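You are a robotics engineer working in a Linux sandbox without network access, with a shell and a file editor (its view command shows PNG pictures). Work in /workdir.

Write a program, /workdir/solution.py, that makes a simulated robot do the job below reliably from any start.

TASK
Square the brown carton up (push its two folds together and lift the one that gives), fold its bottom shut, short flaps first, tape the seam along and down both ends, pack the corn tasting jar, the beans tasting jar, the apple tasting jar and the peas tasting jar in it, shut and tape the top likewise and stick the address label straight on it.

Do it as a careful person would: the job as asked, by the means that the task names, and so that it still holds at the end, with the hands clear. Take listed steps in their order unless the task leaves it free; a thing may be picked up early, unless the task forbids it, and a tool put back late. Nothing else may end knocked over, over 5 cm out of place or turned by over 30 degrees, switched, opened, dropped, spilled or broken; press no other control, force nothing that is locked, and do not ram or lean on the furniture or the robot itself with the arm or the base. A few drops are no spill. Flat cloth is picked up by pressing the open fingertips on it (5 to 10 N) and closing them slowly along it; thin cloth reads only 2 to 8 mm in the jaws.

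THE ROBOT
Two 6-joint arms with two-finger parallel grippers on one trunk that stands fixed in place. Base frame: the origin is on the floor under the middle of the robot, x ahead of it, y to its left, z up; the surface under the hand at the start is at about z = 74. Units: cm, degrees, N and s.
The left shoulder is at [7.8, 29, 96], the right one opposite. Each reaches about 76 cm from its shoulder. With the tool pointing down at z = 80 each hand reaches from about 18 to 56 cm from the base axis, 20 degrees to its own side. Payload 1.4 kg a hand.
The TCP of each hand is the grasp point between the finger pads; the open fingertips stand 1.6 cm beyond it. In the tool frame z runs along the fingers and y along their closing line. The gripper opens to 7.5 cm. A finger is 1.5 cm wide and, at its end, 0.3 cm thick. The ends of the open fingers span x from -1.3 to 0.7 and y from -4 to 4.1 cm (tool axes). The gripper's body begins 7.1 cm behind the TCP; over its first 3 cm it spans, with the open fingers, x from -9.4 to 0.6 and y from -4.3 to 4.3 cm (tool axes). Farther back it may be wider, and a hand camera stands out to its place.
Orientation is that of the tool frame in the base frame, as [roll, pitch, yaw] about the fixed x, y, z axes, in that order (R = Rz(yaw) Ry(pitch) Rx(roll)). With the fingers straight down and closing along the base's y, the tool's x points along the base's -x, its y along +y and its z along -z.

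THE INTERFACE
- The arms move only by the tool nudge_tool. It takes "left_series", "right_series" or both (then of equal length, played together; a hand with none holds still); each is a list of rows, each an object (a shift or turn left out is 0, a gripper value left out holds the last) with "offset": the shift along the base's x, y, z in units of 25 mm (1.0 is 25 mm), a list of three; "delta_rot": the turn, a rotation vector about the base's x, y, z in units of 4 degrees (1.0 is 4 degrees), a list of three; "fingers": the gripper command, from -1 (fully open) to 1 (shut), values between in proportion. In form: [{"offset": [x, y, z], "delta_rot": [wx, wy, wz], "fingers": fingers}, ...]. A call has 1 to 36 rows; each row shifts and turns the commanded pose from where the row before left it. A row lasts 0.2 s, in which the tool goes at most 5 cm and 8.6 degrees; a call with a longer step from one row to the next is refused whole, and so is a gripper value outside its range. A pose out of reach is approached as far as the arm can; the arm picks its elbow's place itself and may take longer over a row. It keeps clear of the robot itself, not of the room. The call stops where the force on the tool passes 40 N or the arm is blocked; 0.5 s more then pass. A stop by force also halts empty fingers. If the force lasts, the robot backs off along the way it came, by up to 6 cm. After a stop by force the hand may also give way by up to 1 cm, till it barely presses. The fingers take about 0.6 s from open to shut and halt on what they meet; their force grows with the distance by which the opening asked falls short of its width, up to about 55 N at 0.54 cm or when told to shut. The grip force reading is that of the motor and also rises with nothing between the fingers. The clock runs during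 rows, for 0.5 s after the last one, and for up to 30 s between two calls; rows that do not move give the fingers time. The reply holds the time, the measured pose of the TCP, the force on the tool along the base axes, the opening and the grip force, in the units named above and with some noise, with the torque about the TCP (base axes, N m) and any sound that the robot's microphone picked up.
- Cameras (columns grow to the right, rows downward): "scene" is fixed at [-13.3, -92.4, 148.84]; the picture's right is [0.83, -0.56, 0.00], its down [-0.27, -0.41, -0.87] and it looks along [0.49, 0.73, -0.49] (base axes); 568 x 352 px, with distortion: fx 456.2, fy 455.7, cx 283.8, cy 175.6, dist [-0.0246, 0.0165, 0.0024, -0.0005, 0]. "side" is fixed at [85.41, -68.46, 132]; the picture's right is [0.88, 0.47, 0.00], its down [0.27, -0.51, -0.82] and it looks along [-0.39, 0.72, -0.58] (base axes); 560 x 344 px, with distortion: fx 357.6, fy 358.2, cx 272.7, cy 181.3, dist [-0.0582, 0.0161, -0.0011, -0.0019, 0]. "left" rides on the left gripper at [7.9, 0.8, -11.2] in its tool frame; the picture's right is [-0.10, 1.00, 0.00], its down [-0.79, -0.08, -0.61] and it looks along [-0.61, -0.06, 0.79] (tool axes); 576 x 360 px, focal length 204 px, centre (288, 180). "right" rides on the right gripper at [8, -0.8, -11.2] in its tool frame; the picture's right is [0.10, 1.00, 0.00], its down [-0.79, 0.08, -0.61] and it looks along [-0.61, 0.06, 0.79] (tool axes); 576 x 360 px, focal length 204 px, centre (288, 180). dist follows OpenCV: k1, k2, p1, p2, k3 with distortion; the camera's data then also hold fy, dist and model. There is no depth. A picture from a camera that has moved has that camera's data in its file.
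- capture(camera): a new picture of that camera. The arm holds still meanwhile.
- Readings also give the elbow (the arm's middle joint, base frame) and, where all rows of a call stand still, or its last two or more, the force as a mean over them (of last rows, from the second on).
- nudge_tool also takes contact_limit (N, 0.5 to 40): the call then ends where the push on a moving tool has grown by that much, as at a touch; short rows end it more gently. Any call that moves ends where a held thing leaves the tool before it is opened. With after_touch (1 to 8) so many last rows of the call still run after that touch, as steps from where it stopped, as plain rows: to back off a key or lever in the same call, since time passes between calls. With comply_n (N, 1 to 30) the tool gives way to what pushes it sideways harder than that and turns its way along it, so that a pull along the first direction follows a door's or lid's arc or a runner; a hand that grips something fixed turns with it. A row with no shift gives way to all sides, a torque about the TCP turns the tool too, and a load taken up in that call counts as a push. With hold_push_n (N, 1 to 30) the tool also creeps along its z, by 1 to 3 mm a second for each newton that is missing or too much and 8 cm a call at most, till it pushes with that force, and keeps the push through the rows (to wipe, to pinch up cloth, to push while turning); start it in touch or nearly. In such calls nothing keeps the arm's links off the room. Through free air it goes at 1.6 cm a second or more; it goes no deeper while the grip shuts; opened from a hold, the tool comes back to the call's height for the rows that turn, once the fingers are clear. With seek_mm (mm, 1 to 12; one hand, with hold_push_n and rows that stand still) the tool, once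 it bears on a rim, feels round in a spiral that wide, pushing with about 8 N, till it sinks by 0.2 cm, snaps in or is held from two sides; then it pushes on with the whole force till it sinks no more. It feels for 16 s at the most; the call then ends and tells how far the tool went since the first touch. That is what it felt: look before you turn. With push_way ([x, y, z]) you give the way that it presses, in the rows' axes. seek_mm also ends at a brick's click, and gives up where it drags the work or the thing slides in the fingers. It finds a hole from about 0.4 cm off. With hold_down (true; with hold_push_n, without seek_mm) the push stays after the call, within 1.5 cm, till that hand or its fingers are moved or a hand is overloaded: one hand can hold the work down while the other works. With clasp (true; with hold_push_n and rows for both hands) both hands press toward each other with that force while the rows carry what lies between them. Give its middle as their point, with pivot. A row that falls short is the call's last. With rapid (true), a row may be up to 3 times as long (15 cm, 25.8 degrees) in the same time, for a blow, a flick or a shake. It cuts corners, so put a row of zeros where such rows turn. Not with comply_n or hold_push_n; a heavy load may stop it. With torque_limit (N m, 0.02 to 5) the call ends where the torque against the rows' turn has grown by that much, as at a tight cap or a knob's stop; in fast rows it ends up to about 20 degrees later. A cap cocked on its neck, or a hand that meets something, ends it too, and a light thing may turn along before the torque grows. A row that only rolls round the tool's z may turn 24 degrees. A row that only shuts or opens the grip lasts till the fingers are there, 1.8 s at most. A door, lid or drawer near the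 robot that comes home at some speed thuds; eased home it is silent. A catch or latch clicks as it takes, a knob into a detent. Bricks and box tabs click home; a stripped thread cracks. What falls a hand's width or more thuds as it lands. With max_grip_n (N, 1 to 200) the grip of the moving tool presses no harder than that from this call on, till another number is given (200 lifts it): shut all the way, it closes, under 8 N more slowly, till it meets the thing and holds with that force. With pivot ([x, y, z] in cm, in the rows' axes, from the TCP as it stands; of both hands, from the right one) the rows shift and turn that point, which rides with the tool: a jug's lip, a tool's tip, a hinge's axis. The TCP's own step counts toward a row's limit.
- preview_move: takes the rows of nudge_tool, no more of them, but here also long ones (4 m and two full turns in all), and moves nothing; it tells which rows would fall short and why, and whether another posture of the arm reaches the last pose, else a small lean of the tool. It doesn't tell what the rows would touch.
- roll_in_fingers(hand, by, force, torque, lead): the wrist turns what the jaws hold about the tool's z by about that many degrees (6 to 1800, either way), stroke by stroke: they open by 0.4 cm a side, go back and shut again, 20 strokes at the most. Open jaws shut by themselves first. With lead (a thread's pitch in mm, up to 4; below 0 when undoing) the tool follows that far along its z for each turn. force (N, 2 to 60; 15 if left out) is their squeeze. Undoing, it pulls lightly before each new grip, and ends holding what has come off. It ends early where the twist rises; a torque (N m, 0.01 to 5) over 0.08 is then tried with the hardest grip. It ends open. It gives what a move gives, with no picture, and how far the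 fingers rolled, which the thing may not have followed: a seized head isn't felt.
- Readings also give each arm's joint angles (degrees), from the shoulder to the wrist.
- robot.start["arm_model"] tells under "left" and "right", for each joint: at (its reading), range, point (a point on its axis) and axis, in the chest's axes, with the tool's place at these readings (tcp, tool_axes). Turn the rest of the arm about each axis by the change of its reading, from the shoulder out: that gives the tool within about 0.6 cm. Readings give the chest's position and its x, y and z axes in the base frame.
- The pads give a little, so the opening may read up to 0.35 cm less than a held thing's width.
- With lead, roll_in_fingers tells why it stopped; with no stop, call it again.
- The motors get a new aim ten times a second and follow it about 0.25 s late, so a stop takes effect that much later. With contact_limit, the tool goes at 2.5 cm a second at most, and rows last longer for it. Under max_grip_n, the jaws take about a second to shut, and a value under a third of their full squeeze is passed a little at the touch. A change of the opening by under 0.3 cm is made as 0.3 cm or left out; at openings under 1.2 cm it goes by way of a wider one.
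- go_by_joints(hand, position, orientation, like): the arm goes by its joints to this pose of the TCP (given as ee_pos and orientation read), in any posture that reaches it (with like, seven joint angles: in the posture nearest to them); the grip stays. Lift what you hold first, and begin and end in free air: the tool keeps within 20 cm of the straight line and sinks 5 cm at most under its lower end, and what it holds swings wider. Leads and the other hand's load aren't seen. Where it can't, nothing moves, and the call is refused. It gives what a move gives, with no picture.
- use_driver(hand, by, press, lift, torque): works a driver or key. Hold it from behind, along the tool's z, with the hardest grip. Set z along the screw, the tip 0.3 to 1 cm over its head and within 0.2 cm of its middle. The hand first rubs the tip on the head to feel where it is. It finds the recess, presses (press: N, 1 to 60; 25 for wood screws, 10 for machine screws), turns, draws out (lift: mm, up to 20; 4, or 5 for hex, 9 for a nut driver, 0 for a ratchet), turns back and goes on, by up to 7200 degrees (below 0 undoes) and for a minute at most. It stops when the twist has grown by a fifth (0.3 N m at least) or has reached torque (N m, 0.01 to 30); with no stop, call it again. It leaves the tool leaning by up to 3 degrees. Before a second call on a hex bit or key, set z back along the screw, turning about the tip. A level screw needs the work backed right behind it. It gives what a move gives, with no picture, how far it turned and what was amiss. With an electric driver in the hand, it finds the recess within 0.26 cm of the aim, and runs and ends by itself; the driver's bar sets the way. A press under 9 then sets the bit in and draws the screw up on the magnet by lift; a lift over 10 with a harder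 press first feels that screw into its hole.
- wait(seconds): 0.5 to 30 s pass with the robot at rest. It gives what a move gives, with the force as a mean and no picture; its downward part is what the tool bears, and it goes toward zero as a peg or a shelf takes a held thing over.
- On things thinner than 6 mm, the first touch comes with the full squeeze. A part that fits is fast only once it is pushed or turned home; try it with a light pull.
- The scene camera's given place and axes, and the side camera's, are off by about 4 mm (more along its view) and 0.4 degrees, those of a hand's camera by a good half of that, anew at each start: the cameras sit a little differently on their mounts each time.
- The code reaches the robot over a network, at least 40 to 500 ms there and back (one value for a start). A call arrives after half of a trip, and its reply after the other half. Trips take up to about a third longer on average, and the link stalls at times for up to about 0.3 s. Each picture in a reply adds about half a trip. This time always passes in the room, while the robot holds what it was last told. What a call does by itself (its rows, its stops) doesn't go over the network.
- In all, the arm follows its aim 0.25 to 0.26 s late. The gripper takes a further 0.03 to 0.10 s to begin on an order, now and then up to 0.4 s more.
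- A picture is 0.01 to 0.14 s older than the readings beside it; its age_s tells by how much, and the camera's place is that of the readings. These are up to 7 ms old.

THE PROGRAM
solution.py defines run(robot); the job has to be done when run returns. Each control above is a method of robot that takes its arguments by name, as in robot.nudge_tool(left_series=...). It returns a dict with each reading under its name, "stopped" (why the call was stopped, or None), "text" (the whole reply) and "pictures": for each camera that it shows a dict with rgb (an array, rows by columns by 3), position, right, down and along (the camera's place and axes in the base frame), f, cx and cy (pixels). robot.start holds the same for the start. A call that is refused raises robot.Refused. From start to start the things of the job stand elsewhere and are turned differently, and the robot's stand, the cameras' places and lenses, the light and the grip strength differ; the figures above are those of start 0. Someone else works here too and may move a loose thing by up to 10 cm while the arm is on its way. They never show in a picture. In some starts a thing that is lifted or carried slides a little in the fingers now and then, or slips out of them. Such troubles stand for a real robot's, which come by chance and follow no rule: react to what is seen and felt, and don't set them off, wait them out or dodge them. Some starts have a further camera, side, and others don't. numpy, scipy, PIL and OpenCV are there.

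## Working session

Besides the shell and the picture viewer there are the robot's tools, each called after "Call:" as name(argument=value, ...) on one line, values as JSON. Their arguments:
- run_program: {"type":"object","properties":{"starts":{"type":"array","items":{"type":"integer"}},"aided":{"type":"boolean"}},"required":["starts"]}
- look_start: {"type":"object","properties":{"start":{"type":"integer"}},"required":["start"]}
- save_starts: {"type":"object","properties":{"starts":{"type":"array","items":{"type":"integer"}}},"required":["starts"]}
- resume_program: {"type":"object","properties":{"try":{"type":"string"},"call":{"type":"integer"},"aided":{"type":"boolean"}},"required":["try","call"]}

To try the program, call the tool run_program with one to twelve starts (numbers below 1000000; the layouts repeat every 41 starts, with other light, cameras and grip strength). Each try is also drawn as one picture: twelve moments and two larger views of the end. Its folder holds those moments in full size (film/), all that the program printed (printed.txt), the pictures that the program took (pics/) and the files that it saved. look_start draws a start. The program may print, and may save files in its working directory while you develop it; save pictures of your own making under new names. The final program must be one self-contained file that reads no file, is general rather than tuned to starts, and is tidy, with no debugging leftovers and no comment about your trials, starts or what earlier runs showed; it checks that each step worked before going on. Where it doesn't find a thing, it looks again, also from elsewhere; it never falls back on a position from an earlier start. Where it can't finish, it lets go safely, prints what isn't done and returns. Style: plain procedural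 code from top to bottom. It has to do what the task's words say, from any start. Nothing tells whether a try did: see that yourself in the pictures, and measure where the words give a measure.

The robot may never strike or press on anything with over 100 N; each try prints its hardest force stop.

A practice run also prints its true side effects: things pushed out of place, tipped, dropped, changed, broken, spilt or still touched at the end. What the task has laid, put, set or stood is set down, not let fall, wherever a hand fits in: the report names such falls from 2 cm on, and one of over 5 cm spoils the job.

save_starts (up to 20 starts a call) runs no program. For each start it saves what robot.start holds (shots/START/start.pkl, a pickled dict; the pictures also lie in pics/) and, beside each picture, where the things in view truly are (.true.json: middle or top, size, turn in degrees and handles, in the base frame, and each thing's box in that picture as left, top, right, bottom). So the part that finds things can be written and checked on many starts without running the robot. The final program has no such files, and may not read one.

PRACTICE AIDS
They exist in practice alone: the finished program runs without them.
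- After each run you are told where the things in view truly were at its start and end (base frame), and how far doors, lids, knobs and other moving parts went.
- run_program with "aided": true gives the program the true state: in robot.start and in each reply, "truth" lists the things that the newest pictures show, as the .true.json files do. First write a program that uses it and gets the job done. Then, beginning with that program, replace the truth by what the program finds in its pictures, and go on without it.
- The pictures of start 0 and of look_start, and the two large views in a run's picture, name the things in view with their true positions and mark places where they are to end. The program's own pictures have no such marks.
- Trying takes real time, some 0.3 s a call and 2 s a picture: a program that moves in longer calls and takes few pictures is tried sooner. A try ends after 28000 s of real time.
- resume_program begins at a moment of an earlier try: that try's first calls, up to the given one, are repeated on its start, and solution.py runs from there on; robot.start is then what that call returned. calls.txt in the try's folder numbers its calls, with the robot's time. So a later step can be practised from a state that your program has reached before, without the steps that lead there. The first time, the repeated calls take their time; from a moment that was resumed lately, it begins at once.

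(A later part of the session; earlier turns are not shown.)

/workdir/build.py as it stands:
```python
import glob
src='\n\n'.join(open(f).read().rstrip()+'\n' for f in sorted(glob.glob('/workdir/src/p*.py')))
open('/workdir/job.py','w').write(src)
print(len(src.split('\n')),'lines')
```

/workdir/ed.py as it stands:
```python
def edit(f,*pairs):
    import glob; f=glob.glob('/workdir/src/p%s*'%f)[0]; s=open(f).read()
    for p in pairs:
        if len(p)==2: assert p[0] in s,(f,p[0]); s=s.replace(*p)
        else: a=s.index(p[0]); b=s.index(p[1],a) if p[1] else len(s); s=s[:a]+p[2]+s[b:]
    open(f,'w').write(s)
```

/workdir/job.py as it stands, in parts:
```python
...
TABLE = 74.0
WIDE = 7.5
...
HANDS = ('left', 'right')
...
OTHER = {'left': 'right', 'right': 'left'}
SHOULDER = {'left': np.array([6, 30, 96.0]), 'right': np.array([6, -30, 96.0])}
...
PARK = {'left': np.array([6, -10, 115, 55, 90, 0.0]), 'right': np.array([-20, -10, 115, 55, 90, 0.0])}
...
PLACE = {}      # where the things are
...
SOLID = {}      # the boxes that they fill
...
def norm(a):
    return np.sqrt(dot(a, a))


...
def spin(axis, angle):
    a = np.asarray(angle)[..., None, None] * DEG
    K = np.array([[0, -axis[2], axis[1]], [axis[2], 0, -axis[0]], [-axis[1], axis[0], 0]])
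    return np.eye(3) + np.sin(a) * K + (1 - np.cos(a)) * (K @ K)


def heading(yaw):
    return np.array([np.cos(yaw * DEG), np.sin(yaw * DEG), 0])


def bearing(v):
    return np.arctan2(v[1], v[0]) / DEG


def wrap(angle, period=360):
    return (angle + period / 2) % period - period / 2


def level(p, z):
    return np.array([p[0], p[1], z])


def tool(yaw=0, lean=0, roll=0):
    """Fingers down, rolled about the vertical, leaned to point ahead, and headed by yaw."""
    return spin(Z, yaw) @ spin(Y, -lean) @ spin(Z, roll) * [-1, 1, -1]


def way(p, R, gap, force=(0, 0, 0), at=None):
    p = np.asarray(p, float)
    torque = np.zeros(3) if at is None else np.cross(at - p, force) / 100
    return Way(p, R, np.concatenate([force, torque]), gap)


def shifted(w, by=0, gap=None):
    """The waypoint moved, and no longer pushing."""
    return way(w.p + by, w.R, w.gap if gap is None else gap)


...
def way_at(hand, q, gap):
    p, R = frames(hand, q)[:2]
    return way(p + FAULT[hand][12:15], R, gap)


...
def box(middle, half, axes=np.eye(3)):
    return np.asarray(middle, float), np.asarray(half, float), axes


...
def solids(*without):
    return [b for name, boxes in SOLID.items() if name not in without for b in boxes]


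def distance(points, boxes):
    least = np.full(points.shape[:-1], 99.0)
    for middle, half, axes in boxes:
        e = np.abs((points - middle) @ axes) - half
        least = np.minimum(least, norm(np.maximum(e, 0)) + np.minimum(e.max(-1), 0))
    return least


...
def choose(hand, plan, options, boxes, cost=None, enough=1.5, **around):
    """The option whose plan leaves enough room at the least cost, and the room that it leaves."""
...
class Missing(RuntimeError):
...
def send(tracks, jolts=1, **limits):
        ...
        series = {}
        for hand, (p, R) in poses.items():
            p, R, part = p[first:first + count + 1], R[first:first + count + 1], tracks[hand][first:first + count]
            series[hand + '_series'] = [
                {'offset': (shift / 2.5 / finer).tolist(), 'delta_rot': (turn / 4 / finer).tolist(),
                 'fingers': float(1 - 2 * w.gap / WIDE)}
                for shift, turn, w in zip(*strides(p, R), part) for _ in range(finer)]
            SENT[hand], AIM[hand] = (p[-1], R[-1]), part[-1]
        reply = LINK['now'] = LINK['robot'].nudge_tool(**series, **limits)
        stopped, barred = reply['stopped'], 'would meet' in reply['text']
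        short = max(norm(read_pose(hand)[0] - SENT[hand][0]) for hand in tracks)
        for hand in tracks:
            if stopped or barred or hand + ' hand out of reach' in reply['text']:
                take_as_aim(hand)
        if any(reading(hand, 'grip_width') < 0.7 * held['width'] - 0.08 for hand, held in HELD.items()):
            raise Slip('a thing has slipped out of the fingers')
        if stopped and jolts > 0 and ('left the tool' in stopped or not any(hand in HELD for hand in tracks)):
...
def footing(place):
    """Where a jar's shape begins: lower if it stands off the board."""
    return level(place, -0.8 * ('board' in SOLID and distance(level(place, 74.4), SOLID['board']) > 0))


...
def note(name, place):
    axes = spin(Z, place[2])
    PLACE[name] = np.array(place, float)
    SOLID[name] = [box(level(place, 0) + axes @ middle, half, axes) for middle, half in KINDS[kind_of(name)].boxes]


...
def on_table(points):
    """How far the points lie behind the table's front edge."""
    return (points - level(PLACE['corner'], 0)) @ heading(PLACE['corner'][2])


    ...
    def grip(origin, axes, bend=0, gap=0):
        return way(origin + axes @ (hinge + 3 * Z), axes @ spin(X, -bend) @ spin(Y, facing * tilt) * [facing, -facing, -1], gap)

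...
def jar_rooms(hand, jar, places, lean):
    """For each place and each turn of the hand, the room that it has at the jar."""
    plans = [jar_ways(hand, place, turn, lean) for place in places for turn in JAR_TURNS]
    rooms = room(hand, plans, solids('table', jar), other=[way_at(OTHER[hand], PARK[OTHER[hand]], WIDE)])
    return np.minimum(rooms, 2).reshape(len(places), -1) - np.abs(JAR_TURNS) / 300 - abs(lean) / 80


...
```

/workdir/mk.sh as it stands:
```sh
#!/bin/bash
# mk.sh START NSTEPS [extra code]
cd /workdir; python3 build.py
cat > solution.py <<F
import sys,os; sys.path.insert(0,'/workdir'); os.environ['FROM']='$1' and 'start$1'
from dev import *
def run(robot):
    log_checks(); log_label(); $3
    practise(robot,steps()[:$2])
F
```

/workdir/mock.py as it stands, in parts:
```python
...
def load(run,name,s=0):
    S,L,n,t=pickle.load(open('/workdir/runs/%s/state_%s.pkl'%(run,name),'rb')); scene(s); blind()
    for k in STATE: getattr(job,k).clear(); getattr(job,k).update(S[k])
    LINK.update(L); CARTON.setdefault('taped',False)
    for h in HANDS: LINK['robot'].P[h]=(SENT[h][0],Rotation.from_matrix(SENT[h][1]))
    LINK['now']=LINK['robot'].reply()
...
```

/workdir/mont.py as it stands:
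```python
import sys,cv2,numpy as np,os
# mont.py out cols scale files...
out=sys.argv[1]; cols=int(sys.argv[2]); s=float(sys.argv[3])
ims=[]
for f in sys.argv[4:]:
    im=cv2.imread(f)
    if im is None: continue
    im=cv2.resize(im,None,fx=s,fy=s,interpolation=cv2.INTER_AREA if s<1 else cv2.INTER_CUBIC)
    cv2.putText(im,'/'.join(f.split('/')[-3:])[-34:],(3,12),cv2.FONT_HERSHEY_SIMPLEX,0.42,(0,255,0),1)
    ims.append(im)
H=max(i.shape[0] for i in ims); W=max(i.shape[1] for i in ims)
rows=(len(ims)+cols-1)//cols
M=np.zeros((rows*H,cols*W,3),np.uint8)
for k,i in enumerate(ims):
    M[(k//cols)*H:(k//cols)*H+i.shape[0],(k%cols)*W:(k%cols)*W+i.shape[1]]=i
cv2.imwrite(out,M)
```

View /workdir/tmp/a.png

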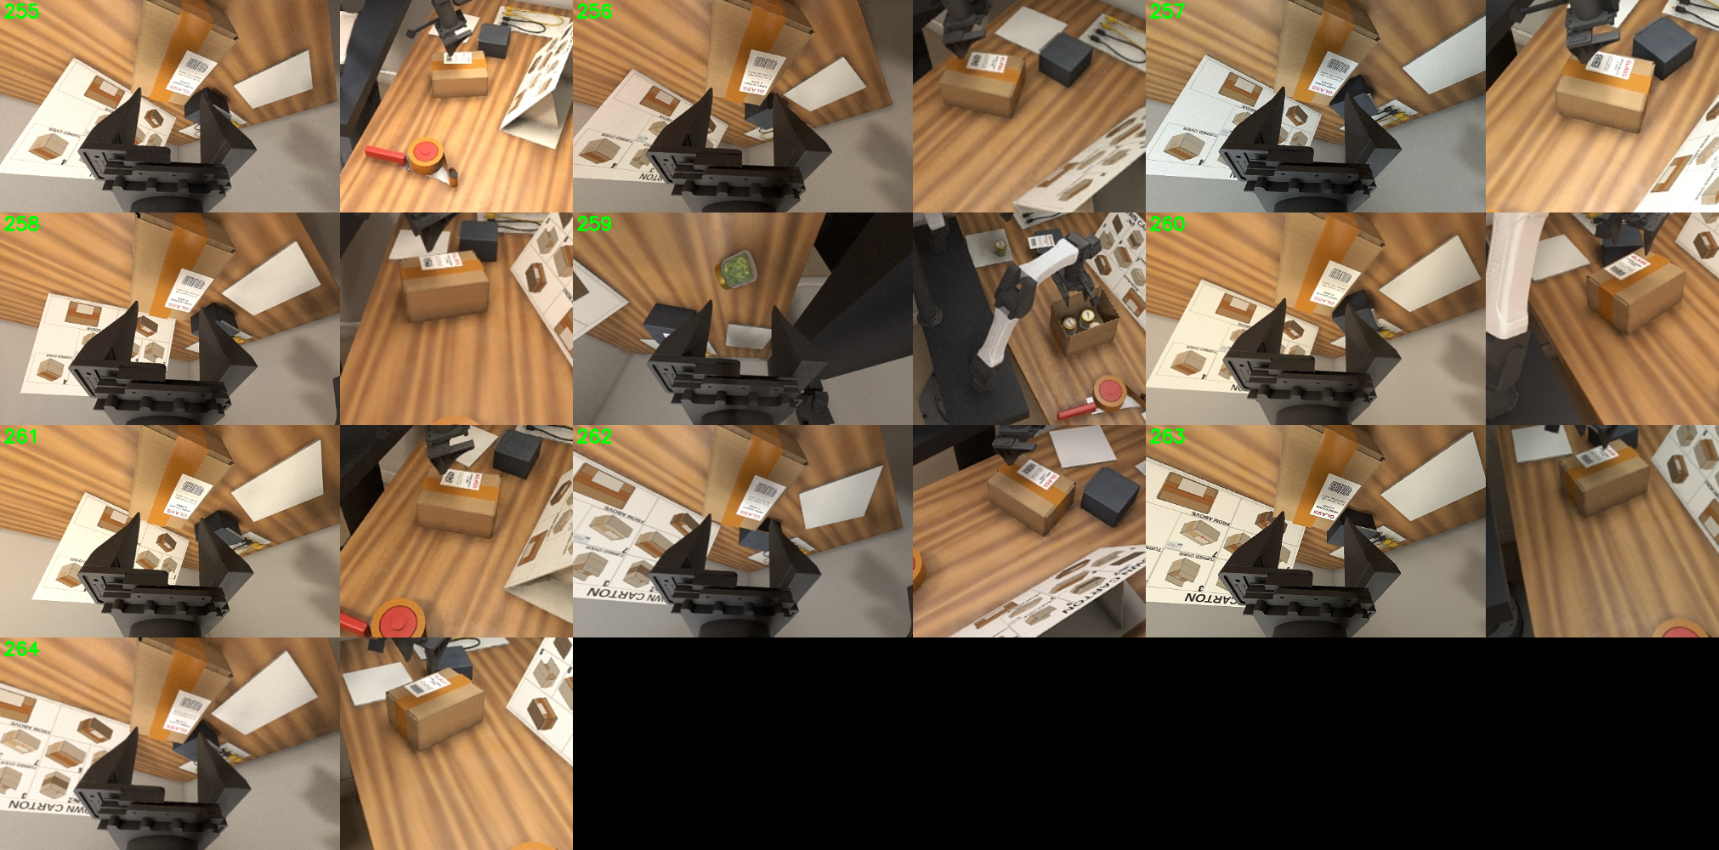

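View /workdir/runs/167_start259/film.png

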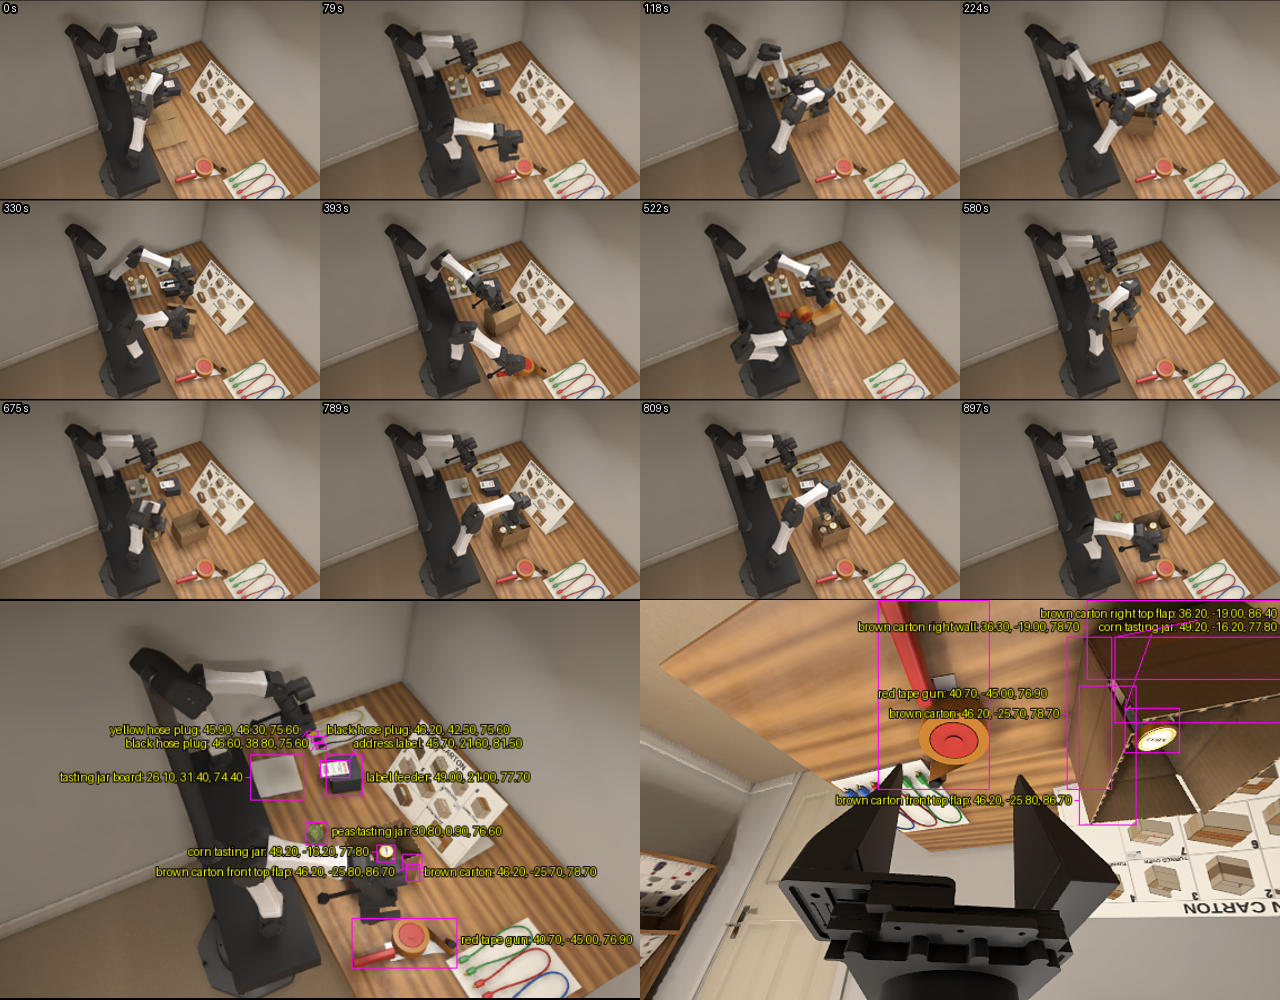

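```bash
cd /workdir; cp -r src tmp/src_167; sed -n '495,551p' runs/167_start259/calls.txt | tr '\n' ';' | sed 's/nudge_tool/N/g; s/capture/C/g'; echo; ./py mont.py tmp/a.png 4 0.72 $(ls runs/167_start259/pics/*.png | tail -12)
```

```text
495 823.8 s C;496 823.9 s C;497 828.9 s N;498 830.1 s N;499 831.0 s N;500 831.1 s C;501 832.0 s N;502 833.6 s N;503 835.4 s N;504 835.5 s C;505 837.5 s N;506 839.3 s N;507 842.1 s N;508 843.7 s N;509 845.8 s N;510 847.0 s N;511 848.9 s N;512 851.3 s N;513 854.9 s N;514 855.0 s C;515 855.2 s C;516 856.1 s N;517 857.8 s N;518 859.6 s N;519 859.7 s C;520 861.6 s N;521 863.4 s N;522 864.2 s N;523 865.3 s N;524 865.4 s C;525 865.6 s C;526 867.1 s N;527 867.2 s C;528 869.1 s N;529 869.2 s C;530 871.2 s N;531 871.3 s C;532 873.8 s N;533 873.9 s C;534 875.6 s N;535 875.7 s C;536 878.1 s N;537 878.2 s C;538 880.0 s N;539 880.1 s C;540 883.6 s N;541 883.7 s C;542 885.3 s N;543 885.4 s C;544 888.1 s N;545 888.2 s C;546 889.1 s N;547 890.3 s N;548 891.2 s N;549 892.0 s N;550 893.2 s N;551 897.1 s N;
```

View /workdir/tmp/a.png

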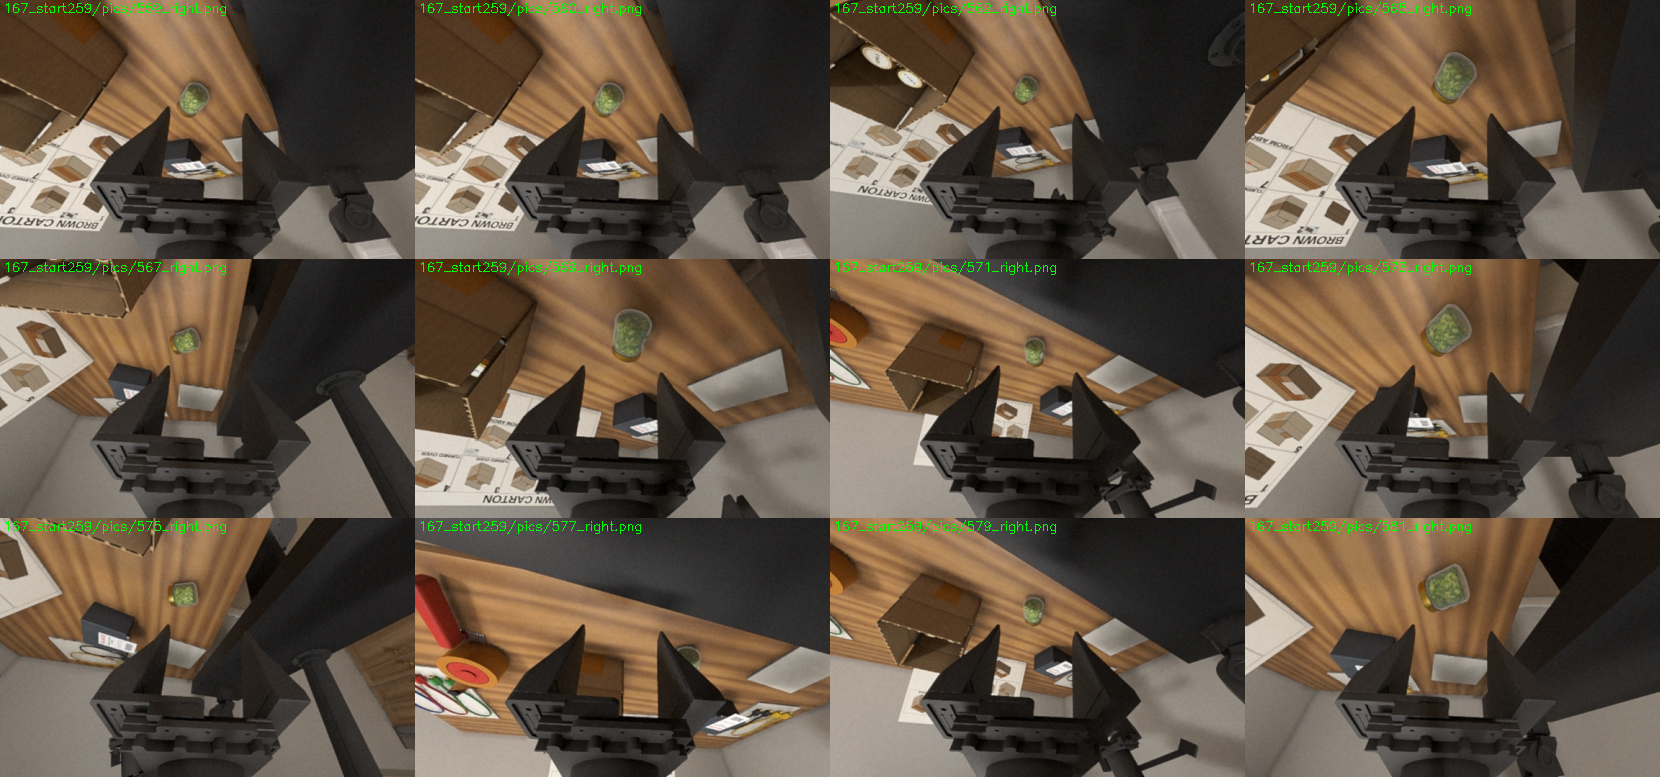

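```bash
cd /workdir; sed -n '1,150p' src/p4*.py; grep -n -A48 "^def look_again" src/p4*.py
```

```text
# ---------------------------------------------------------------- finding the things

# Joint angles from which the hands' cameras cover the table with the wrists turned every way.
SURVEY = {
    'left': [(5, 5, 100, 80, 80, 35), (45, 50, 55, 60, 100, 80), (75, -5, 120, 10, 120, 90),
             (60, 5, 130, 60, 125, -50), (40, 15, 130, -25, 95, -70), (5, 0, 120, 10, 55, -90),
             (70, 50, 45, 55, 110, -95), (65, 50, 50, 70, 130, -90), (45, 40, 70, 70, 120, -90),
             (25, 30, 90, 82, 95, -50)],
    'right': [(-25, 0, 125, 50, 55, -50), (-15, 20, 70, 70, 90, -85), (15, 25, 115, 65, 130, -55),
              (35, 35, 75, 80, 130, -80), (60, 0, 95, 80, 115, -105), (60, 30, 110, -20, 125, -95),
              (40, 25, 120, -40, 125, 100), (40, 45, 70, 45, 55, 105), (45, 35, 85, 75, 70, 100),
              (-15, 15, 105, 70, 65, 95)]}
GRAIN = 0.4     # of the grids on which things are searched for


def plan_view(views, middle, reach):
    """A grid on the level round the middle, and the median tone that the views show there, less the table's."""
    axes = [np.arange(-r, r, GRAIN) for r in np.broadcast_to(reach, 2)]
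    grid = middle + np.stack(np.meshgrid(*axes, 0, indexing='ij'), -1)[:, :, 0]
    layers = []
    for view in views:
        pixels, ahead = project(view, grid), depth(view, grid)
        seen = (ahead > 3) & (sample(view['clear'], pixels) > 990) & (unit(view['at'] - grid)[..., 2] > 0.4)
        layers.append(np.where(seen[..., None], sample(view['tone'], pixels) - LINK['wood'][view['camera']], 99))
    layers = np.sort(layers, axis=0)
    count = (layers < 99).sum(0, keepdims=True)
    median = sum(np.take_along_axis(layers, k // 2, 0)[0] for k in (np.maximum(count - 1, 0), count)) / 2
    return grid, np.where(count[0] > 0, median, 0)


def learn_wood(views):
    """Notes the tone that the table has in each camera."""
    LINK['wood'] = {camera: np.zeros(3) for camera in FAULT}
    for camera in LINK['cameras']:
        tone = plan_view([v for v in views if v['camera'] == camera], np.array([50, -10, TABLE]), (18, 50))[1]
        tone = tone[tone.any(-1)]
        redness = np.argsort(tone[:, 1])
        LINK['wood'][camera] = np.median(tone[redness[len(tone) // 2:]], axis=0)


def within(u, v, half_u, half_v):
    return (np.abs(u) < half_u) & (np.abs(v) < half_v)


def carton_shape(shear, flaps):
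    """The carton about its middle, its long side along x; the flaps' folds are given for +z, then for -z."""
    a, b = 9.5 * X, 6.75 * heading(shear)
    corners, edges, faces = [a - b, a + b, b - a, -a - b, a - b], [], []
    for k, (p, q) in enumerate(zip(corners, corners[1:])):
        along, half, count = unit(q - p), HINGE[k % 2], 5 + 2 * (k % 2)
        out = np.cross(along, Z)
        faces.append([p + 0.175 * out - half * Z, q - p, 2 * half * Z])
        edges += [pieces([c + 0.35 * out - half * Z, c + 0.35 * out + half * Z], 3) for c in (p, q)]
        for up, fold in ((Z, flaps[k] * DEG), (-Z, flaps[k + 4] * DEG)):
            reach, skin = FLAP * (np.cos(fold) * up - np.sin(fold) * out), 0.175 * (np.cos(fold) * out + np.sin(fold) * up)
            ends = np.array([p + 0.15 * along, q - 0.15 * along]) + 0.175 * out + half * up
            rim = np.array([ends[0], ends[0] + reach, ends[1] + reach, ends[1]])
            faces.append([ends[0], ends[1] - ends[0], reach])
            edges += [pieces(rim + skin, [3, count, 3]), pieces(rim - skin, [3, count, 3]), pieces(ends + skin, count)]
    return np.concatenate(edges), np.array(faces)


Kind = namedtuple('Kind', 'height sign pattern reach yaws shape boxes')
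KINDS = {
    'flat carton': Kind(
        75.0, lambda light, red, yellow: np.interp(red, [-0.6, -0.4, -0.17, -0.05], [0, 1, 1, -0.5]) * (light > -0.4),
        lambda u, v: (within(u, v, 16.4, 11.2), within(u, v, 18.4, 13.2)), 23, range(-160, 20, 4),
        placed(carton_shape(2, np.zeros(8)), 74.585 * Z, spin(X, 90)), [((0, 0, 74.6), (16.5, 11.4, 0.6))]),
    'board': Kind(
        74.8, lambda light, red, yellow: np.clip(-red, 0.4, 0.9) * (light > -0.6),
        lambda u, v: (within(u, v, 9, 8.5), within(u, v, 11, 10.5)), 16, range(0, 180, 5),
        block((0, 0, 74.4), (9, 8.5, 0.4)), [((0, 0, 74.4), (9, 8.5, 0.4))]),
    'jar': Kind(
        81.0, lambda light, red, yellow: 0.5 * np.clip(light, -0.2, 1) - yellow,
        lambda u, v: (np.hypot(u, v) < 1.8, np.abs(np.hypot(u, v) - 2.5) < 0.4), 4, [0],
        joined([ring(81 * Z, 1.75), ring(81 * Z, 2.15), ring(80.8 * Z, 2.5)]), [((0, 0, 77.5), (2.5, 2.5, 3.5))]),
    'label': Kind(
        81.5, lambda light, red, yellow: light,
        lambda u, v: (within(u, v, 5, 3), within(u - 3, v, 5.5, 5.8)), 11, range(-60, 61, 5),
        joined([block((0, 0, 81.5), (5, 3, 0.01)), block((3.55, 0, 77.6), (5.5, 6, 3.6))]),
        [((3.3, 0, 77.7), (5.9, 6, 3.75))]),
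    'gun': Kind(
        78.8, lambda light, red, yellow: np.clip(red - yellow, 0.3, 1.3),
        lambda u, v: ((np.hypot(u - 3.9, v - 1) < 3.5) | within(u + 9, v + 1.9, 5.5, 1),
                      (np.hypot(u - 3.9, v - 1) < 6.5) | within(u + 9, v + 1.9, 8, 4)), 19, range(-112, 113, 4),
        joined([ring((3.7, 0.9, 79.2), 3.82), ring((3.7, 0.9, 79.2), 5.53), block((-8.8, -1.85, 76.3), (6.45, 1, 2))]),
        [((3.9, 1, 76.9), (5.3, 5.3, 2.9)), ((11, -3, 76.9), (4.4, 3.3, 2.9)), ((-8, -1.9, 76), (7.4, 1.3, 2.2))]),
    'corner': Kind(
        TABLE, lambda light, red, yellow: np.clip(red, -0.6, 0),
        lambda u, v: (within(u - 20, v + 2, 20, 2) | within(u - 2, v + 30, 2, 30),
                      within(u - 18, v, 22, 4) | within(u, v + 28, 4, 32)), 61, range(-14, 15, 2),
        (pieces([(40, 0, TABLE), (0, 0, TABLE), (0, -100, TABLE)], [8, 25]), np.zeros((0, 3, 3))), []),
}


def footing(place):
    """Where a jar's shape begins: lower if it stands off the board."""
    return level(place, -0.8 * ('board' in SOLID and distance(level(place, 74.4), SOLID['board']) > 0))


def shape_at(kind, place):
    return placed(KINDS[kind].shape, footing(place) if kind == 'jar' else level(place, 0), spin(Z, place[2]))


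def search(views, kind, middle, reach, taken=()):
    """Roughly where (x, y, yaw) near the middle the sign of this kind of thing stands out most in its pattern."""
    height, sign, pattern, size, yaws = KINDS[kind][:5]
    grid, tone = plan_view(views, level(middle, height), np.add(reach, size))
    values, rim = sign(*np.moveaxis(tone, -1, 0)).astype(np.float32), int(size / GRAIN)
    cells = grid[:2 * rim + 1, :2 * rim + 1] - grid[rim, rim]
    places = grid[rim:-rim, rim:-rim, :2].reshape(-1, 2)
    barred = sum(norm(places - place[:2]) < 4 for place in taken)
    found = []
    for yaw in yaws:
        inside, around = pattern(cells @ heading(yaw), cells @ heading(yaw + 90))
        around = around & ~inside
        weights = (inside / inside.sum() - around / around.sum()).astype(np.float32)
        match = cv2.matchTemplate(values, weights, cv2.TM_CCORR).ravel() - 9 * barred
        found.append((match.max(), *places[match.argmax()], yaw))
    return np.array(max(found)[1:])


def settle(views, kind, place):
    """Exactly where it lies, and how well its edges agree."""
    spread = [0.6, 0.6, 0 if kind == 'jar' else 3]
    turns = {'flat carton': (0, 180), 'gun': (-9, 0, 9)}.get(kind, (0,))
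    place, score = max((fit(views, lambda x: shape_at(kind, x), place + turn * Z, spread, (1, 0.3)) for turn in turns),
                       key=lambda result: result[1])
    points = shape_at(kind, place)[0].mean(1)
    framed = np.any([(sample(v['clear'], project(v, points)) > 0) & (depth(v, points) > 3) for v in views], axis=0)
    return place, score * min(1, framed.mean() / 0.75) ** 2


def locate(views, kind, middle, reach, taken=(), tries=3):
    """The best fitting of the likeliest few places, and its score."""
    taken, found = list(taken), []
    for _ in range(tries):
        taken.append(search(views, kind, middle, reach, taken))
        found.append(settle(views, kind, taken[-1]))
        if found[-1][1] > 0.36:
            break
    return max(found, key=lambda result: result[1])


def calibrate(views, matches, things):
    """Refines the faults by the edges of things (kind, place) whose sizes and heights are known."""
    def middles(x):
        return np.concatenate([shape_at(kind, place)[0].mean(1) for (kind, _), place in zip(things, x.reshape(-1, 3))])

    def misfit(x):
281:def look_again(name, hand):
282-    """Finds a thing anew and returns how far it has moved.
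283-
284-    If the view from where the hand is leaves doubt, it searches from farther off and checks each find from near by.
285-    """
286-    def with_fixed(view):
287-        return [view] + (fixed_views() if kind == 'flat carton' else [])
288-
289-    kind, before, taken = kind_of(name), PLACE[name], []
290-    height, size, sure = KINDS[kind].height, KINDS[kind].reach, 0.43 if kind in ('jar', 'gun') else 0.35
291-    if kind == 'jar':
292-        origin, axes = carton_frame()
293-        taken = [PLACE[jar] for jar in JARS if jar != name and jar in PLACE] + [origin + axes @ level(s, 0) for s in SLOTS]
294-    views = with_fixed(look(hand))
295-    place, score = settle(views, kind, before)
296-    if score < sure:
297-        place, score = locate(views, kind, before, 13, taken)
298-    for doubts, turn in enumerate((0, 35, -35, 70, -70, None)):
299-        if score > sure - 0.03 * np.sqrt(doubts):
300-            note(name, place)
301-            return norm((place - before) * [1, 1, 0.2])
302-        need(turn is not None, 'the %s is lost from sight' % kind)
303-        taken += [place] * bool(doubts and score < sure - 0.12 and kind == 'jar')
304-        place = locate(with_fixed(glance(hand, level(before, height), 34, turn)), kind, before, 13 + doubts, taken, 5)[0]
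305-        place, score = settle(with_fixed(glance(hand, level(place, height), 17 + 0.65 * size, -turn / 2)), kind, place)
306-
307-
308-def stays(moved):
309-    """Whether a look shows a thing where it was thought to be; a small difference is checked by a second look."""
310-    off = moved()
311-    return off < 0.4 or off < 1.5 and moved() < 0.7
312-
313-
314-def approach(hand, plan, moved):
315-    """Goes to the first waypoint of the plan till a look from there shows its thing unmoved; returns the plan."""
316-    for _ in range(5):
317-        travel(hand, plan()[0])
318-        if stays(lambda: moved(hand)):
319-            ways = plan()
320-            travel(hand, ways[0])
321-            return ways
322-    need(False, 'a thing does not stay where it is')
323-
324-
325-# How the carton may stand: its tilt, the height of its middle and the fold of the flaps at its other end.
326-STANCES = {'lying': (spin(X, 90), 81.1, 0), 'on legs': (np.eye(3), 85.35, 0),
327-           'on end': (spin(Y, -90), 83.85, 90), 'upright': (np.eye(3), 78.7, 90)}
328-
329-
```

```bash
cd /workdir; ./mk.sh "" 8; sed -n '/^def room/,/^def need/p' job.py | head -90; grep -n -A8 "^def tool" job.py; grep -n -A22 "^def kind_of" job.py; grep -n -A12 "^def solids" job.py; grep -n -A8 "^def release" job.py; grep -n -A14 "^def gets_to" job.py
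```

```text
2488 lines
def room(hand, plans, boxes, near=(), other=None, tips=4):
    """For each plan (a list of waypoints), the least room that it leaves; five degrees of joint range count as 1.

    The fingertips may touch the boxes in near, which holds a list of them for each waypoint or one for all;
    other holds the other hand's waypoints.
    """
    w = stack([stack(plan) for plan in plans])
    _, q, spare = commanded(hand, w)
    centres, radii, own, _ = balls = arm_balls(hand, q, w.gap)
    least = np.minimum(np.minimum(spare / 5, own), (distance(centres, boxes) - radii).min(-1))
    for k, touched in enumerate(near):
        part = slice(None) if len(near) == 1 else k
        gaps = distance(centres[:, part, tips:], touched) - radii[tips:]
        least[:, part] = np.minimum(least[:, part], gaps.min(-1) + 0.8)
    if other is not None:
        o = stack(other)
        least = np.minimum(least, between(balls, arm_balls(OTHER[hand], commanded(OTHER[hand], o)[1], o.gap)) - 0.8)
    return least.min(1)


def choose(hand, plan, options, boxes, cost=None, enough=1.5, **around):
    """The option whose plan leaves enough room at the least cost, and the room that it leaves."""
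    options = list(options)
    rooms = np.concatenate([room(hand, [plan(*o) for o in options[k:k + 200]], boxes, **around)
                            for k in range(0, len(options), 200)])
    costs = np.array([cost(*o) for o in options]) if cost else 0
    best = np.argmax(np.minimum(rooms, enough) + 0.05 * rooms - costs)
    return options[best], rooms[best]


# ---------------------------------------------------------------- motion

class Slip(RuntimeError):
    """A thing has slipped out of the hand that held it."""


class Blocked(RuntimeError):
    """Something has stopped a hand on its way."""


class Missing(RuntimeError):
    """The pictures do not show a thing."""


def need(condition, trouble, kind=RuntimeError):
84:def tool(yaw=0, lean=0, roll=0):
85-    """Fingers down, rolled about the vertical, leaned to point ahead, and headed by yaw."""
86-    return spin(Z, yaw) @ spin(Y, -lean) @ spin(Z, roll) * [-1, 1, -1]
87-
88-
89-def way(p, R, gap, force=(0, 0, 0), at=None):
90-    p = np.asarray(p, float)
91-    torque = np.zeros(3) if at is None else np.cross(at - p, force) / 100
92-    return Way(p, R, np.concatenate([force, torque]), gap)
952:def kind_of(name):
953-    return 'jar' if name in JARS else name
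954-
955-
956-def note(name, place):
957-    axes = spin(Z, place[2])
958-    PLACE[name] = np.array(place, float)
959-    SOLID[name] = [box(level(place, 0) + axes @ middle, half, axes) for middle, half in KINDS[kind_of(name)].boxes]
960-
961-
962-def name_jars(views, places):
963-    """The places in the order of JARS: peas are greenest, beans reddest, and corn is yellower than apple."""
964-    tones = [plan_view(views, level(place, TABLE + 2.5), 1.4)[1].mean((0, 1)) for place in places]
965-    peas, *rest, beans = sorted(range(4), key=lambda k: tones[k][1])
966-    apple, corn = sorted(rest, key=lambda k: tones[k][2])
967-    return [places[k] for k in (corn, beans, apple, peas)]
968-
969-
970-def find_things(views):
971-    matches = match_features(views)
972-    adjust(views, lambda _: mismatch(views, matches), (3, 3, 2, 1.5, 1, 0.7, 0.5, 0.35, 0.25, 0.2) + (0.15,) * 5)
973-    learn_wood(views)
974-    things = []
220:def solids(*without):
221-    return [b for name, boxes in SOLID.items() if name not in without for b in boxes]
222-
223-
224-def distance(points, boxes):
225-    least = np.full(points.shape[:-1], 99.0)
226-    for middle, half, axes in boxes:
227-        e = np.abs((points - middle) @ axes) - half
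228-        least = np.minimum(least, norm(np.maximum(e, 0)) + np.minimum(e.max(-1), 0))
229-    return least
230-
231-
232-def arm_balls(hand, q, gap):
1475:def release(hand, clear):
1476-    set_jaws(hand, clear.gap, max_grip_n=200)
1477-    go(hand, clear, step=1.3)
1478-
1479-
1480-def drawing_ways(flap, goal, folds):
1481-    """The right hand's way down to a long flap, on with it through these folds to the goal (x, y, yaw), and off."""
1482-    def plan(lean):
1483-        ways = []
372:def gets_to(hand, goal, step):
373-    """Moves the open hand straight to the waypoint; False if something holds it back."""
374-    try:
375-        go(hand, goal, step=step)
376-    except Blocked:
377-        return False
378-    return norm(here(hand).p - goal.p) < 0.9
379-
380-
381-def set_jaws(hand, gap, rows=3, **limits):
382-    """Opens or shuts the jaws and returns their opening."""
383-    send({hand: [AIM[hand]._replace(gap=gap)] * rows}, **limits)
384-    return float(reading(hand, 'grip_width'))
385-
386-
```

Call:
run_program(starts=[259], aided=true)

```text
start 259: the program ran to its end; ended at 578 s after 339 calls; force stops 0; side effects: none; picture: runs/168_start259/film.png
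truly, at the start (base frame, cm): brown carton middle [32.4, 1.0, 74.2], turned -92.0 degrees; corn tasting jar middle [22.3, 36.4, 77.9], turned -96.0 degrees; brown carton inside top [28.4, 1.1, 81.1], turned -92.0 degrees; beans tasting jar middle [21.3, 27.4, 77.9], turned -96.0 degrees; apple tasting jar middle [30.9, 35.4, 77.9], turned -96.0 degrees; peas tasting jar middle [29.9, 26.5, 77.9], turned -96.0 degrees; address label middle [45.7, 21.6, 81.5], turned -101.0 degrees; brown carton left bottom flap middle [24.9, 4.0, 74.8], turned to 0.0 degrees (shut 90.0, open 0.0); brown carton front bottom flap middle [24.4, 1.3, 74.2], turned to 0.0 degrees (shut 90.0, open 0.0); brown carton left wall middle [32.5, 3.7, 74.8], turned to 2.0 degrees (shut 90.0, open 0.0); tasting jar board middle [26.1, 31.4, 74.4], turned -96.0 degrees; brown carton back bottom flap middle [23.9, -12.2, 75.0], turned to 0.0 degrees (shut 90.0, open 0.0); brown carton back wall middle [31.9, -12.5, 75.0], turned to 178.0 degrees (shut 90.0, open 0.0); brown carton left top flap middle [40.1, 3.4, 74.8], turned to 0.0 degrees (shut 90.0, open 0.0); brown carton front top flap middle [40.4, 0.7, 74.2], turned to 0.0 degrees (shut 90.0, open 0.0); black hose plug middle [46.6, 38.8, 75.6], turned -31.0 degrees
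truly, at the end (base frame, cm): brown carton middle [46.1, -23.7, 78.7], turned -175.0 degrees; corn tasting jar middle [22.3, 36.4, 77.9], turned -96.0 degrees; brown carton inside top [45.5, -16.8, 74.8], turned -175.0 degrees; beans tasting jar middle [21.3, 27.4, 77.9], turned -96.0 degrees; apple tasting jar middle [30.9, 35.4, 77.9], turned -96.0 degrees; peas tasting jar middle [29.9, 26.5, 77.9], turned -96.0 degrees; address label middle [45.7, 21.6, 81.5], turned -101.0 degrees; brown carton right top flap middle [35.8, -17.6, 86.4], turned to -1.1 degrees (shut 90.0, open 0.0); brown carton front top flap middle [46.1, -23.7, 86.7], turned to -0.5 degrees (shut 90.0, open 0.0); brown carton back top flap middle [44.9, -9.9, 86.7], turned to 1.3 degrees (shut 90.0, open 0.0); brown carton right wall middle [35.9, -17.6, 78.7], turned to 89.8 degrees (shut 90.0, open 0.0); brown carton left top flap middle [55.1, -15.9, 86.4], turned to 1.3 degrees (shut 90.0, open 0.0); brown carton right bottom flap middle [39.3, -17.3, 74.6], turned to 89.9 degrees (shut 90.0, open 0.0); brown carton back wall middle [44.9, -9.9, 78.7], turned to 90.2 degrees (shut 90.0, open 0.0); brown carton front bottom flap middle [45.8, -20.3, 74.2], turned to 90.2 degrees (shut 90.0, open 0.0); brown carton back bottom flap middle [45.2, -13.3, 74.2], turned to 90.2 degrees (shut 90.0, open 0.0)
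truly, parts that move: brown carton left bottom flap turns from 90 (shut) to 0 (open) degrees: 0 at the start, 0 to 102 on the way, 90 at the end; brown carton front bottom flap turns from 90 (shut) to 0 (open) degrees: 0 at the start, 0 to 90.4 on the way, 90.2 at the end; brown carton left wall turns from 90 (shut) to 0 (open) degrees: 2 at the start, 2 to 135 on the way, 89.8 at the end; brown carton back bottom flap turns from 90 (shut) to 0 (open) degrees: 0 at the start, -22.8 to 90.4 on the way, 90.2 at the end; brown carton back wall turns from 90 (shut) to 0 (open) degrees: 178 at the start, 45 to 178 on the way, 90.2 at the end; brown carton left top flap turns from 90 (shut) to 0 (open) degrees: 0 at the start, 0 to 2.3 on the way, 1.3 at the end; brown carton front top flap turns from 90 (shut) to 0 (open) degrees: 0 at the start, -0.8 to 2.1 on the way, -0.5 at the end; brown carton back top flap turns from 90 (shut) to 0 (open) degrees: 0 at the start, -0.9 to 1.7 on the way, 1.3 at the end
done
```

```bash
cd /workdir; grep "== turned" runs/168_start259/log.txt; cat > tmp/e2.py <<'F'
from ed import edit
edit(9,('def relay_plan(jar):','    onward = ','''def free_spots(jar, count):
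    """About so many spots that both hands reach and where the jar can stand."""
    spots = np.array(list(product(range(21, 48, 2), range(-18, 18, 2), [TABLE + 2])))
    off_board = distance(spots, [box(level(PLACE['board'], TABLE), (9, 8.5, 20), spin(Z, PLACE['board'][2]))])
    spots = spots[(on_table(spots) > 4) & (np.abs(off_board) > 3.2) & (distance(spots, solids('table', 'board', jar)) > 4)]
    spots = spots[(norm(spots - SHOULDER['right']) < 53) & (norm(spots - SHOULDER['left']) < 58)]
    return spots[::1 + len(spots) // count]


def relay_plan(jar):
    """The room that there is, which hand takes the jar, how it leans, and where it sets it (None: in the carton)."""
    plans = [(jar_rooms('right', jar, [PLACE[jar]], 0).max() + 0.1, 'right', 0, None)]
    if plans[0][0] > 0.8:
        return plans[0]
    spots = [PLACE[jar], *free_spots(jar, 40)]
'''),
('def slot_ways(slot):','''def righting_plan(hand, jar):
    """The worth of the hand's best way to stand a toppled jar up, or else to turn its lid toward itself, and that way."""
    def plan(grip, spot, turn):
        flip, lean, pitch = grip
        at = way(footing(PLACE[jar]) + 77.4 * Z, tool(lid + flip, lean), WIDE)
        down = way(footing(spot) + (77.4 + pitch / 100) * Z, spin(Z, turn) @ spin(heading(lid - 90), pitch) @ at.R, 5)
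        return [shifted(at, 2 * Z - 7 * at.R[:, 2]), at, shifted(down, 4 * Z), down, shifted(down, 2 * Z - 6 * down.R[:, 2], WIDE)]

    def cost(grip, spot, turn):
        return abs(turn) / 900 if grip[2] else 1 + abs(wrap(lid + turn - bearing(SHOULDER[hand] - spot))) / 300

    lid = PLACE[jar][2]
    grips = [*product([180], (42, 48, 54), [80]), *product([0], (-28, -34), [80]), *product((0, 180), (-20, 0, 20), [0])]
    best, least = choose(hand, plan, product(grips, free_spots(jar, 10), range(-150, 181, 30)), solids('table', jar), cost,
                         near=[SOLID['table']], other=[way_at(OTHER[hand], PARK[OTHER[hand]], WIDE)])
    return min(least, 1.5) - cost(*best), hand, plan(*best)


def slot_ways(slot):'''))
F
./py tmp/e2.py; python3 build.py; cat > tmp/u8.py <<'F'
from replay import *
import time
load('168_start259','turned'); c0=job.choose
def ch(*a,**k):
    r=c0(*a,**k); print('  ',a[0][0],r[0][0],r[0][1][:2],r[0][2],'%.1f'%r[1],end=''); return r
job.choose=ch
for xy in [(31,1),(40,5),(30,14)]:
  for yaw in range(0,360,45):
    note('peas',(*xy,yaw)); t=time.time(); print(xy,yaw,end=''); r=[righting_plan(h,'peas')[0] for h in HANDS]; print(' %.1fs'%(time.time()-t))
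F
./py tmp/u8.py
```

```text
== turned n339 t578
2511 lines
(31, 1) 0   l (0, 0, 0) [27.  8.] 60 3.8   r (0, 0, 0) [31.  4.] 150 3.7 2.2s
(31, 1) 45   l (0, -34, 80) [37.  6.] 0 2.0   r (0, 0, 0) [31.  4.] -90 4.5 2.1s
(31, 1) 90   l (180, 48, 80) [25. 14.] 0 2.4   r (0, 0, 0) [37.  6.] -150 2.8 2.1s
(31, 1) 135   l (180, 20, 0) [31.  4.] 0 4.2   r (0, -28, 80) [25. 14.] 0 0.8 2.0s
(31, 1) 180   l (180, 0, 0) [37.  6.] -30 3.8   r (180, 0, 0) [29.  2.] 60 4.3 2.0s
(31, 1) 225   l (0, -28, 80) [21.  2.] 0 0.8   r (180, 20, 0) [37.  6.] 0 4.2 2.1s
(31, 1) 270   l (0, 20, 0) [29.  2.] -30 4.7   r (180, 42, 80) [ 25. -14.] 0 0.6 2.5s
(31, 1) 315   l (0, 20, 0) [31.  4.] 90 4.0   r (180, 0, 0) [31.  4.] -90 3.2 2.9s
(40, 5) 0   l (0, 0, 0) [31.  4.] -150 4.1   r (0, 20, 0) [29.  2.] 150 3.2 2.3s
(40, 5) 45   l (180, 0, 0) [37.  6.] 90 4.5   r (0, 20, 0) [37.  6.] 90 3.9 2.9s
(40, 5) 90   l (180, 0, 0) [37.  6.] 60 3.3   r (0, 20, 0) [37.  6.] 60 0.8 2.6s
(40, 5) 135   l (180, 48, 80) [21.  2.] 60 2.9   r (180, 0, 0) [31.  4.] 90 3.1 2.1s
(40, 5) 180   l (180, 42, 80) [23. -6.] 30 2.7   r (180, 42, 80) [27.  8.] -30 2.7 2.5s
(40, 5) 225   l (180, 42, 80) [21.  2.] 0 1.7   r (180, 48, 80) [21.  2.] -60 2.9 2.7s
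(40, 5) 270   l (0, 0, 0) [27.  8.] 150 3.3   r (180, 20, 0) [27.  8.] -30 0.8 2.2s
(40, 5) 315   l (0, 0, 0) [37.  6.] -90 4.1   r (180, 20, 0) [37.  6.] -90 2.7 2.5s
(30, 14) 0   l (0, 0, 0) [27.  8.] 60 3.4   r (180, -20, 0) [23. -6.] -120 1.0 3.7s
(30, 14) 45   l (180, 0, 0) [31.  4.] 90 3.6   r (0, 20, 0) [37.  6.] 120 -1.6 3.0s
(30, 14) 90   l (180, 42, 80) [25. 14.] 0 1.8   r (0, 20, 0) [29.  2.] -150 -1.2 2.4s
(30, 14) 135   l (180, 0, 0) [31.  4.] 0 3.7   r (180, -20, 0) [23. -6.] 90 2.8 3.1s
(30, 14) 180   l (180, 0, 0) [37.  6.] -30 3.4   r (0, -20, 0) [ 25. -14.] 90 1.0 3.1s
(30, 14) 225   l (180, 20, 0) [31.  4.] -90 3.2   r (180, 42, 80) [ 25. -14.] 0 -1.7 2.1s
(30, 14) 270   l (0, -28, 80) [29.  2.] 0 2.6   r (180, 48, 80) [ 25. -14.] 0 2.4 2.7s
(30, 14) 315   l (0, -20, 0) [27.  8.] 120 2.6   r (180, 48, 80) [43. -2.] 0 2.5 2.7s
```

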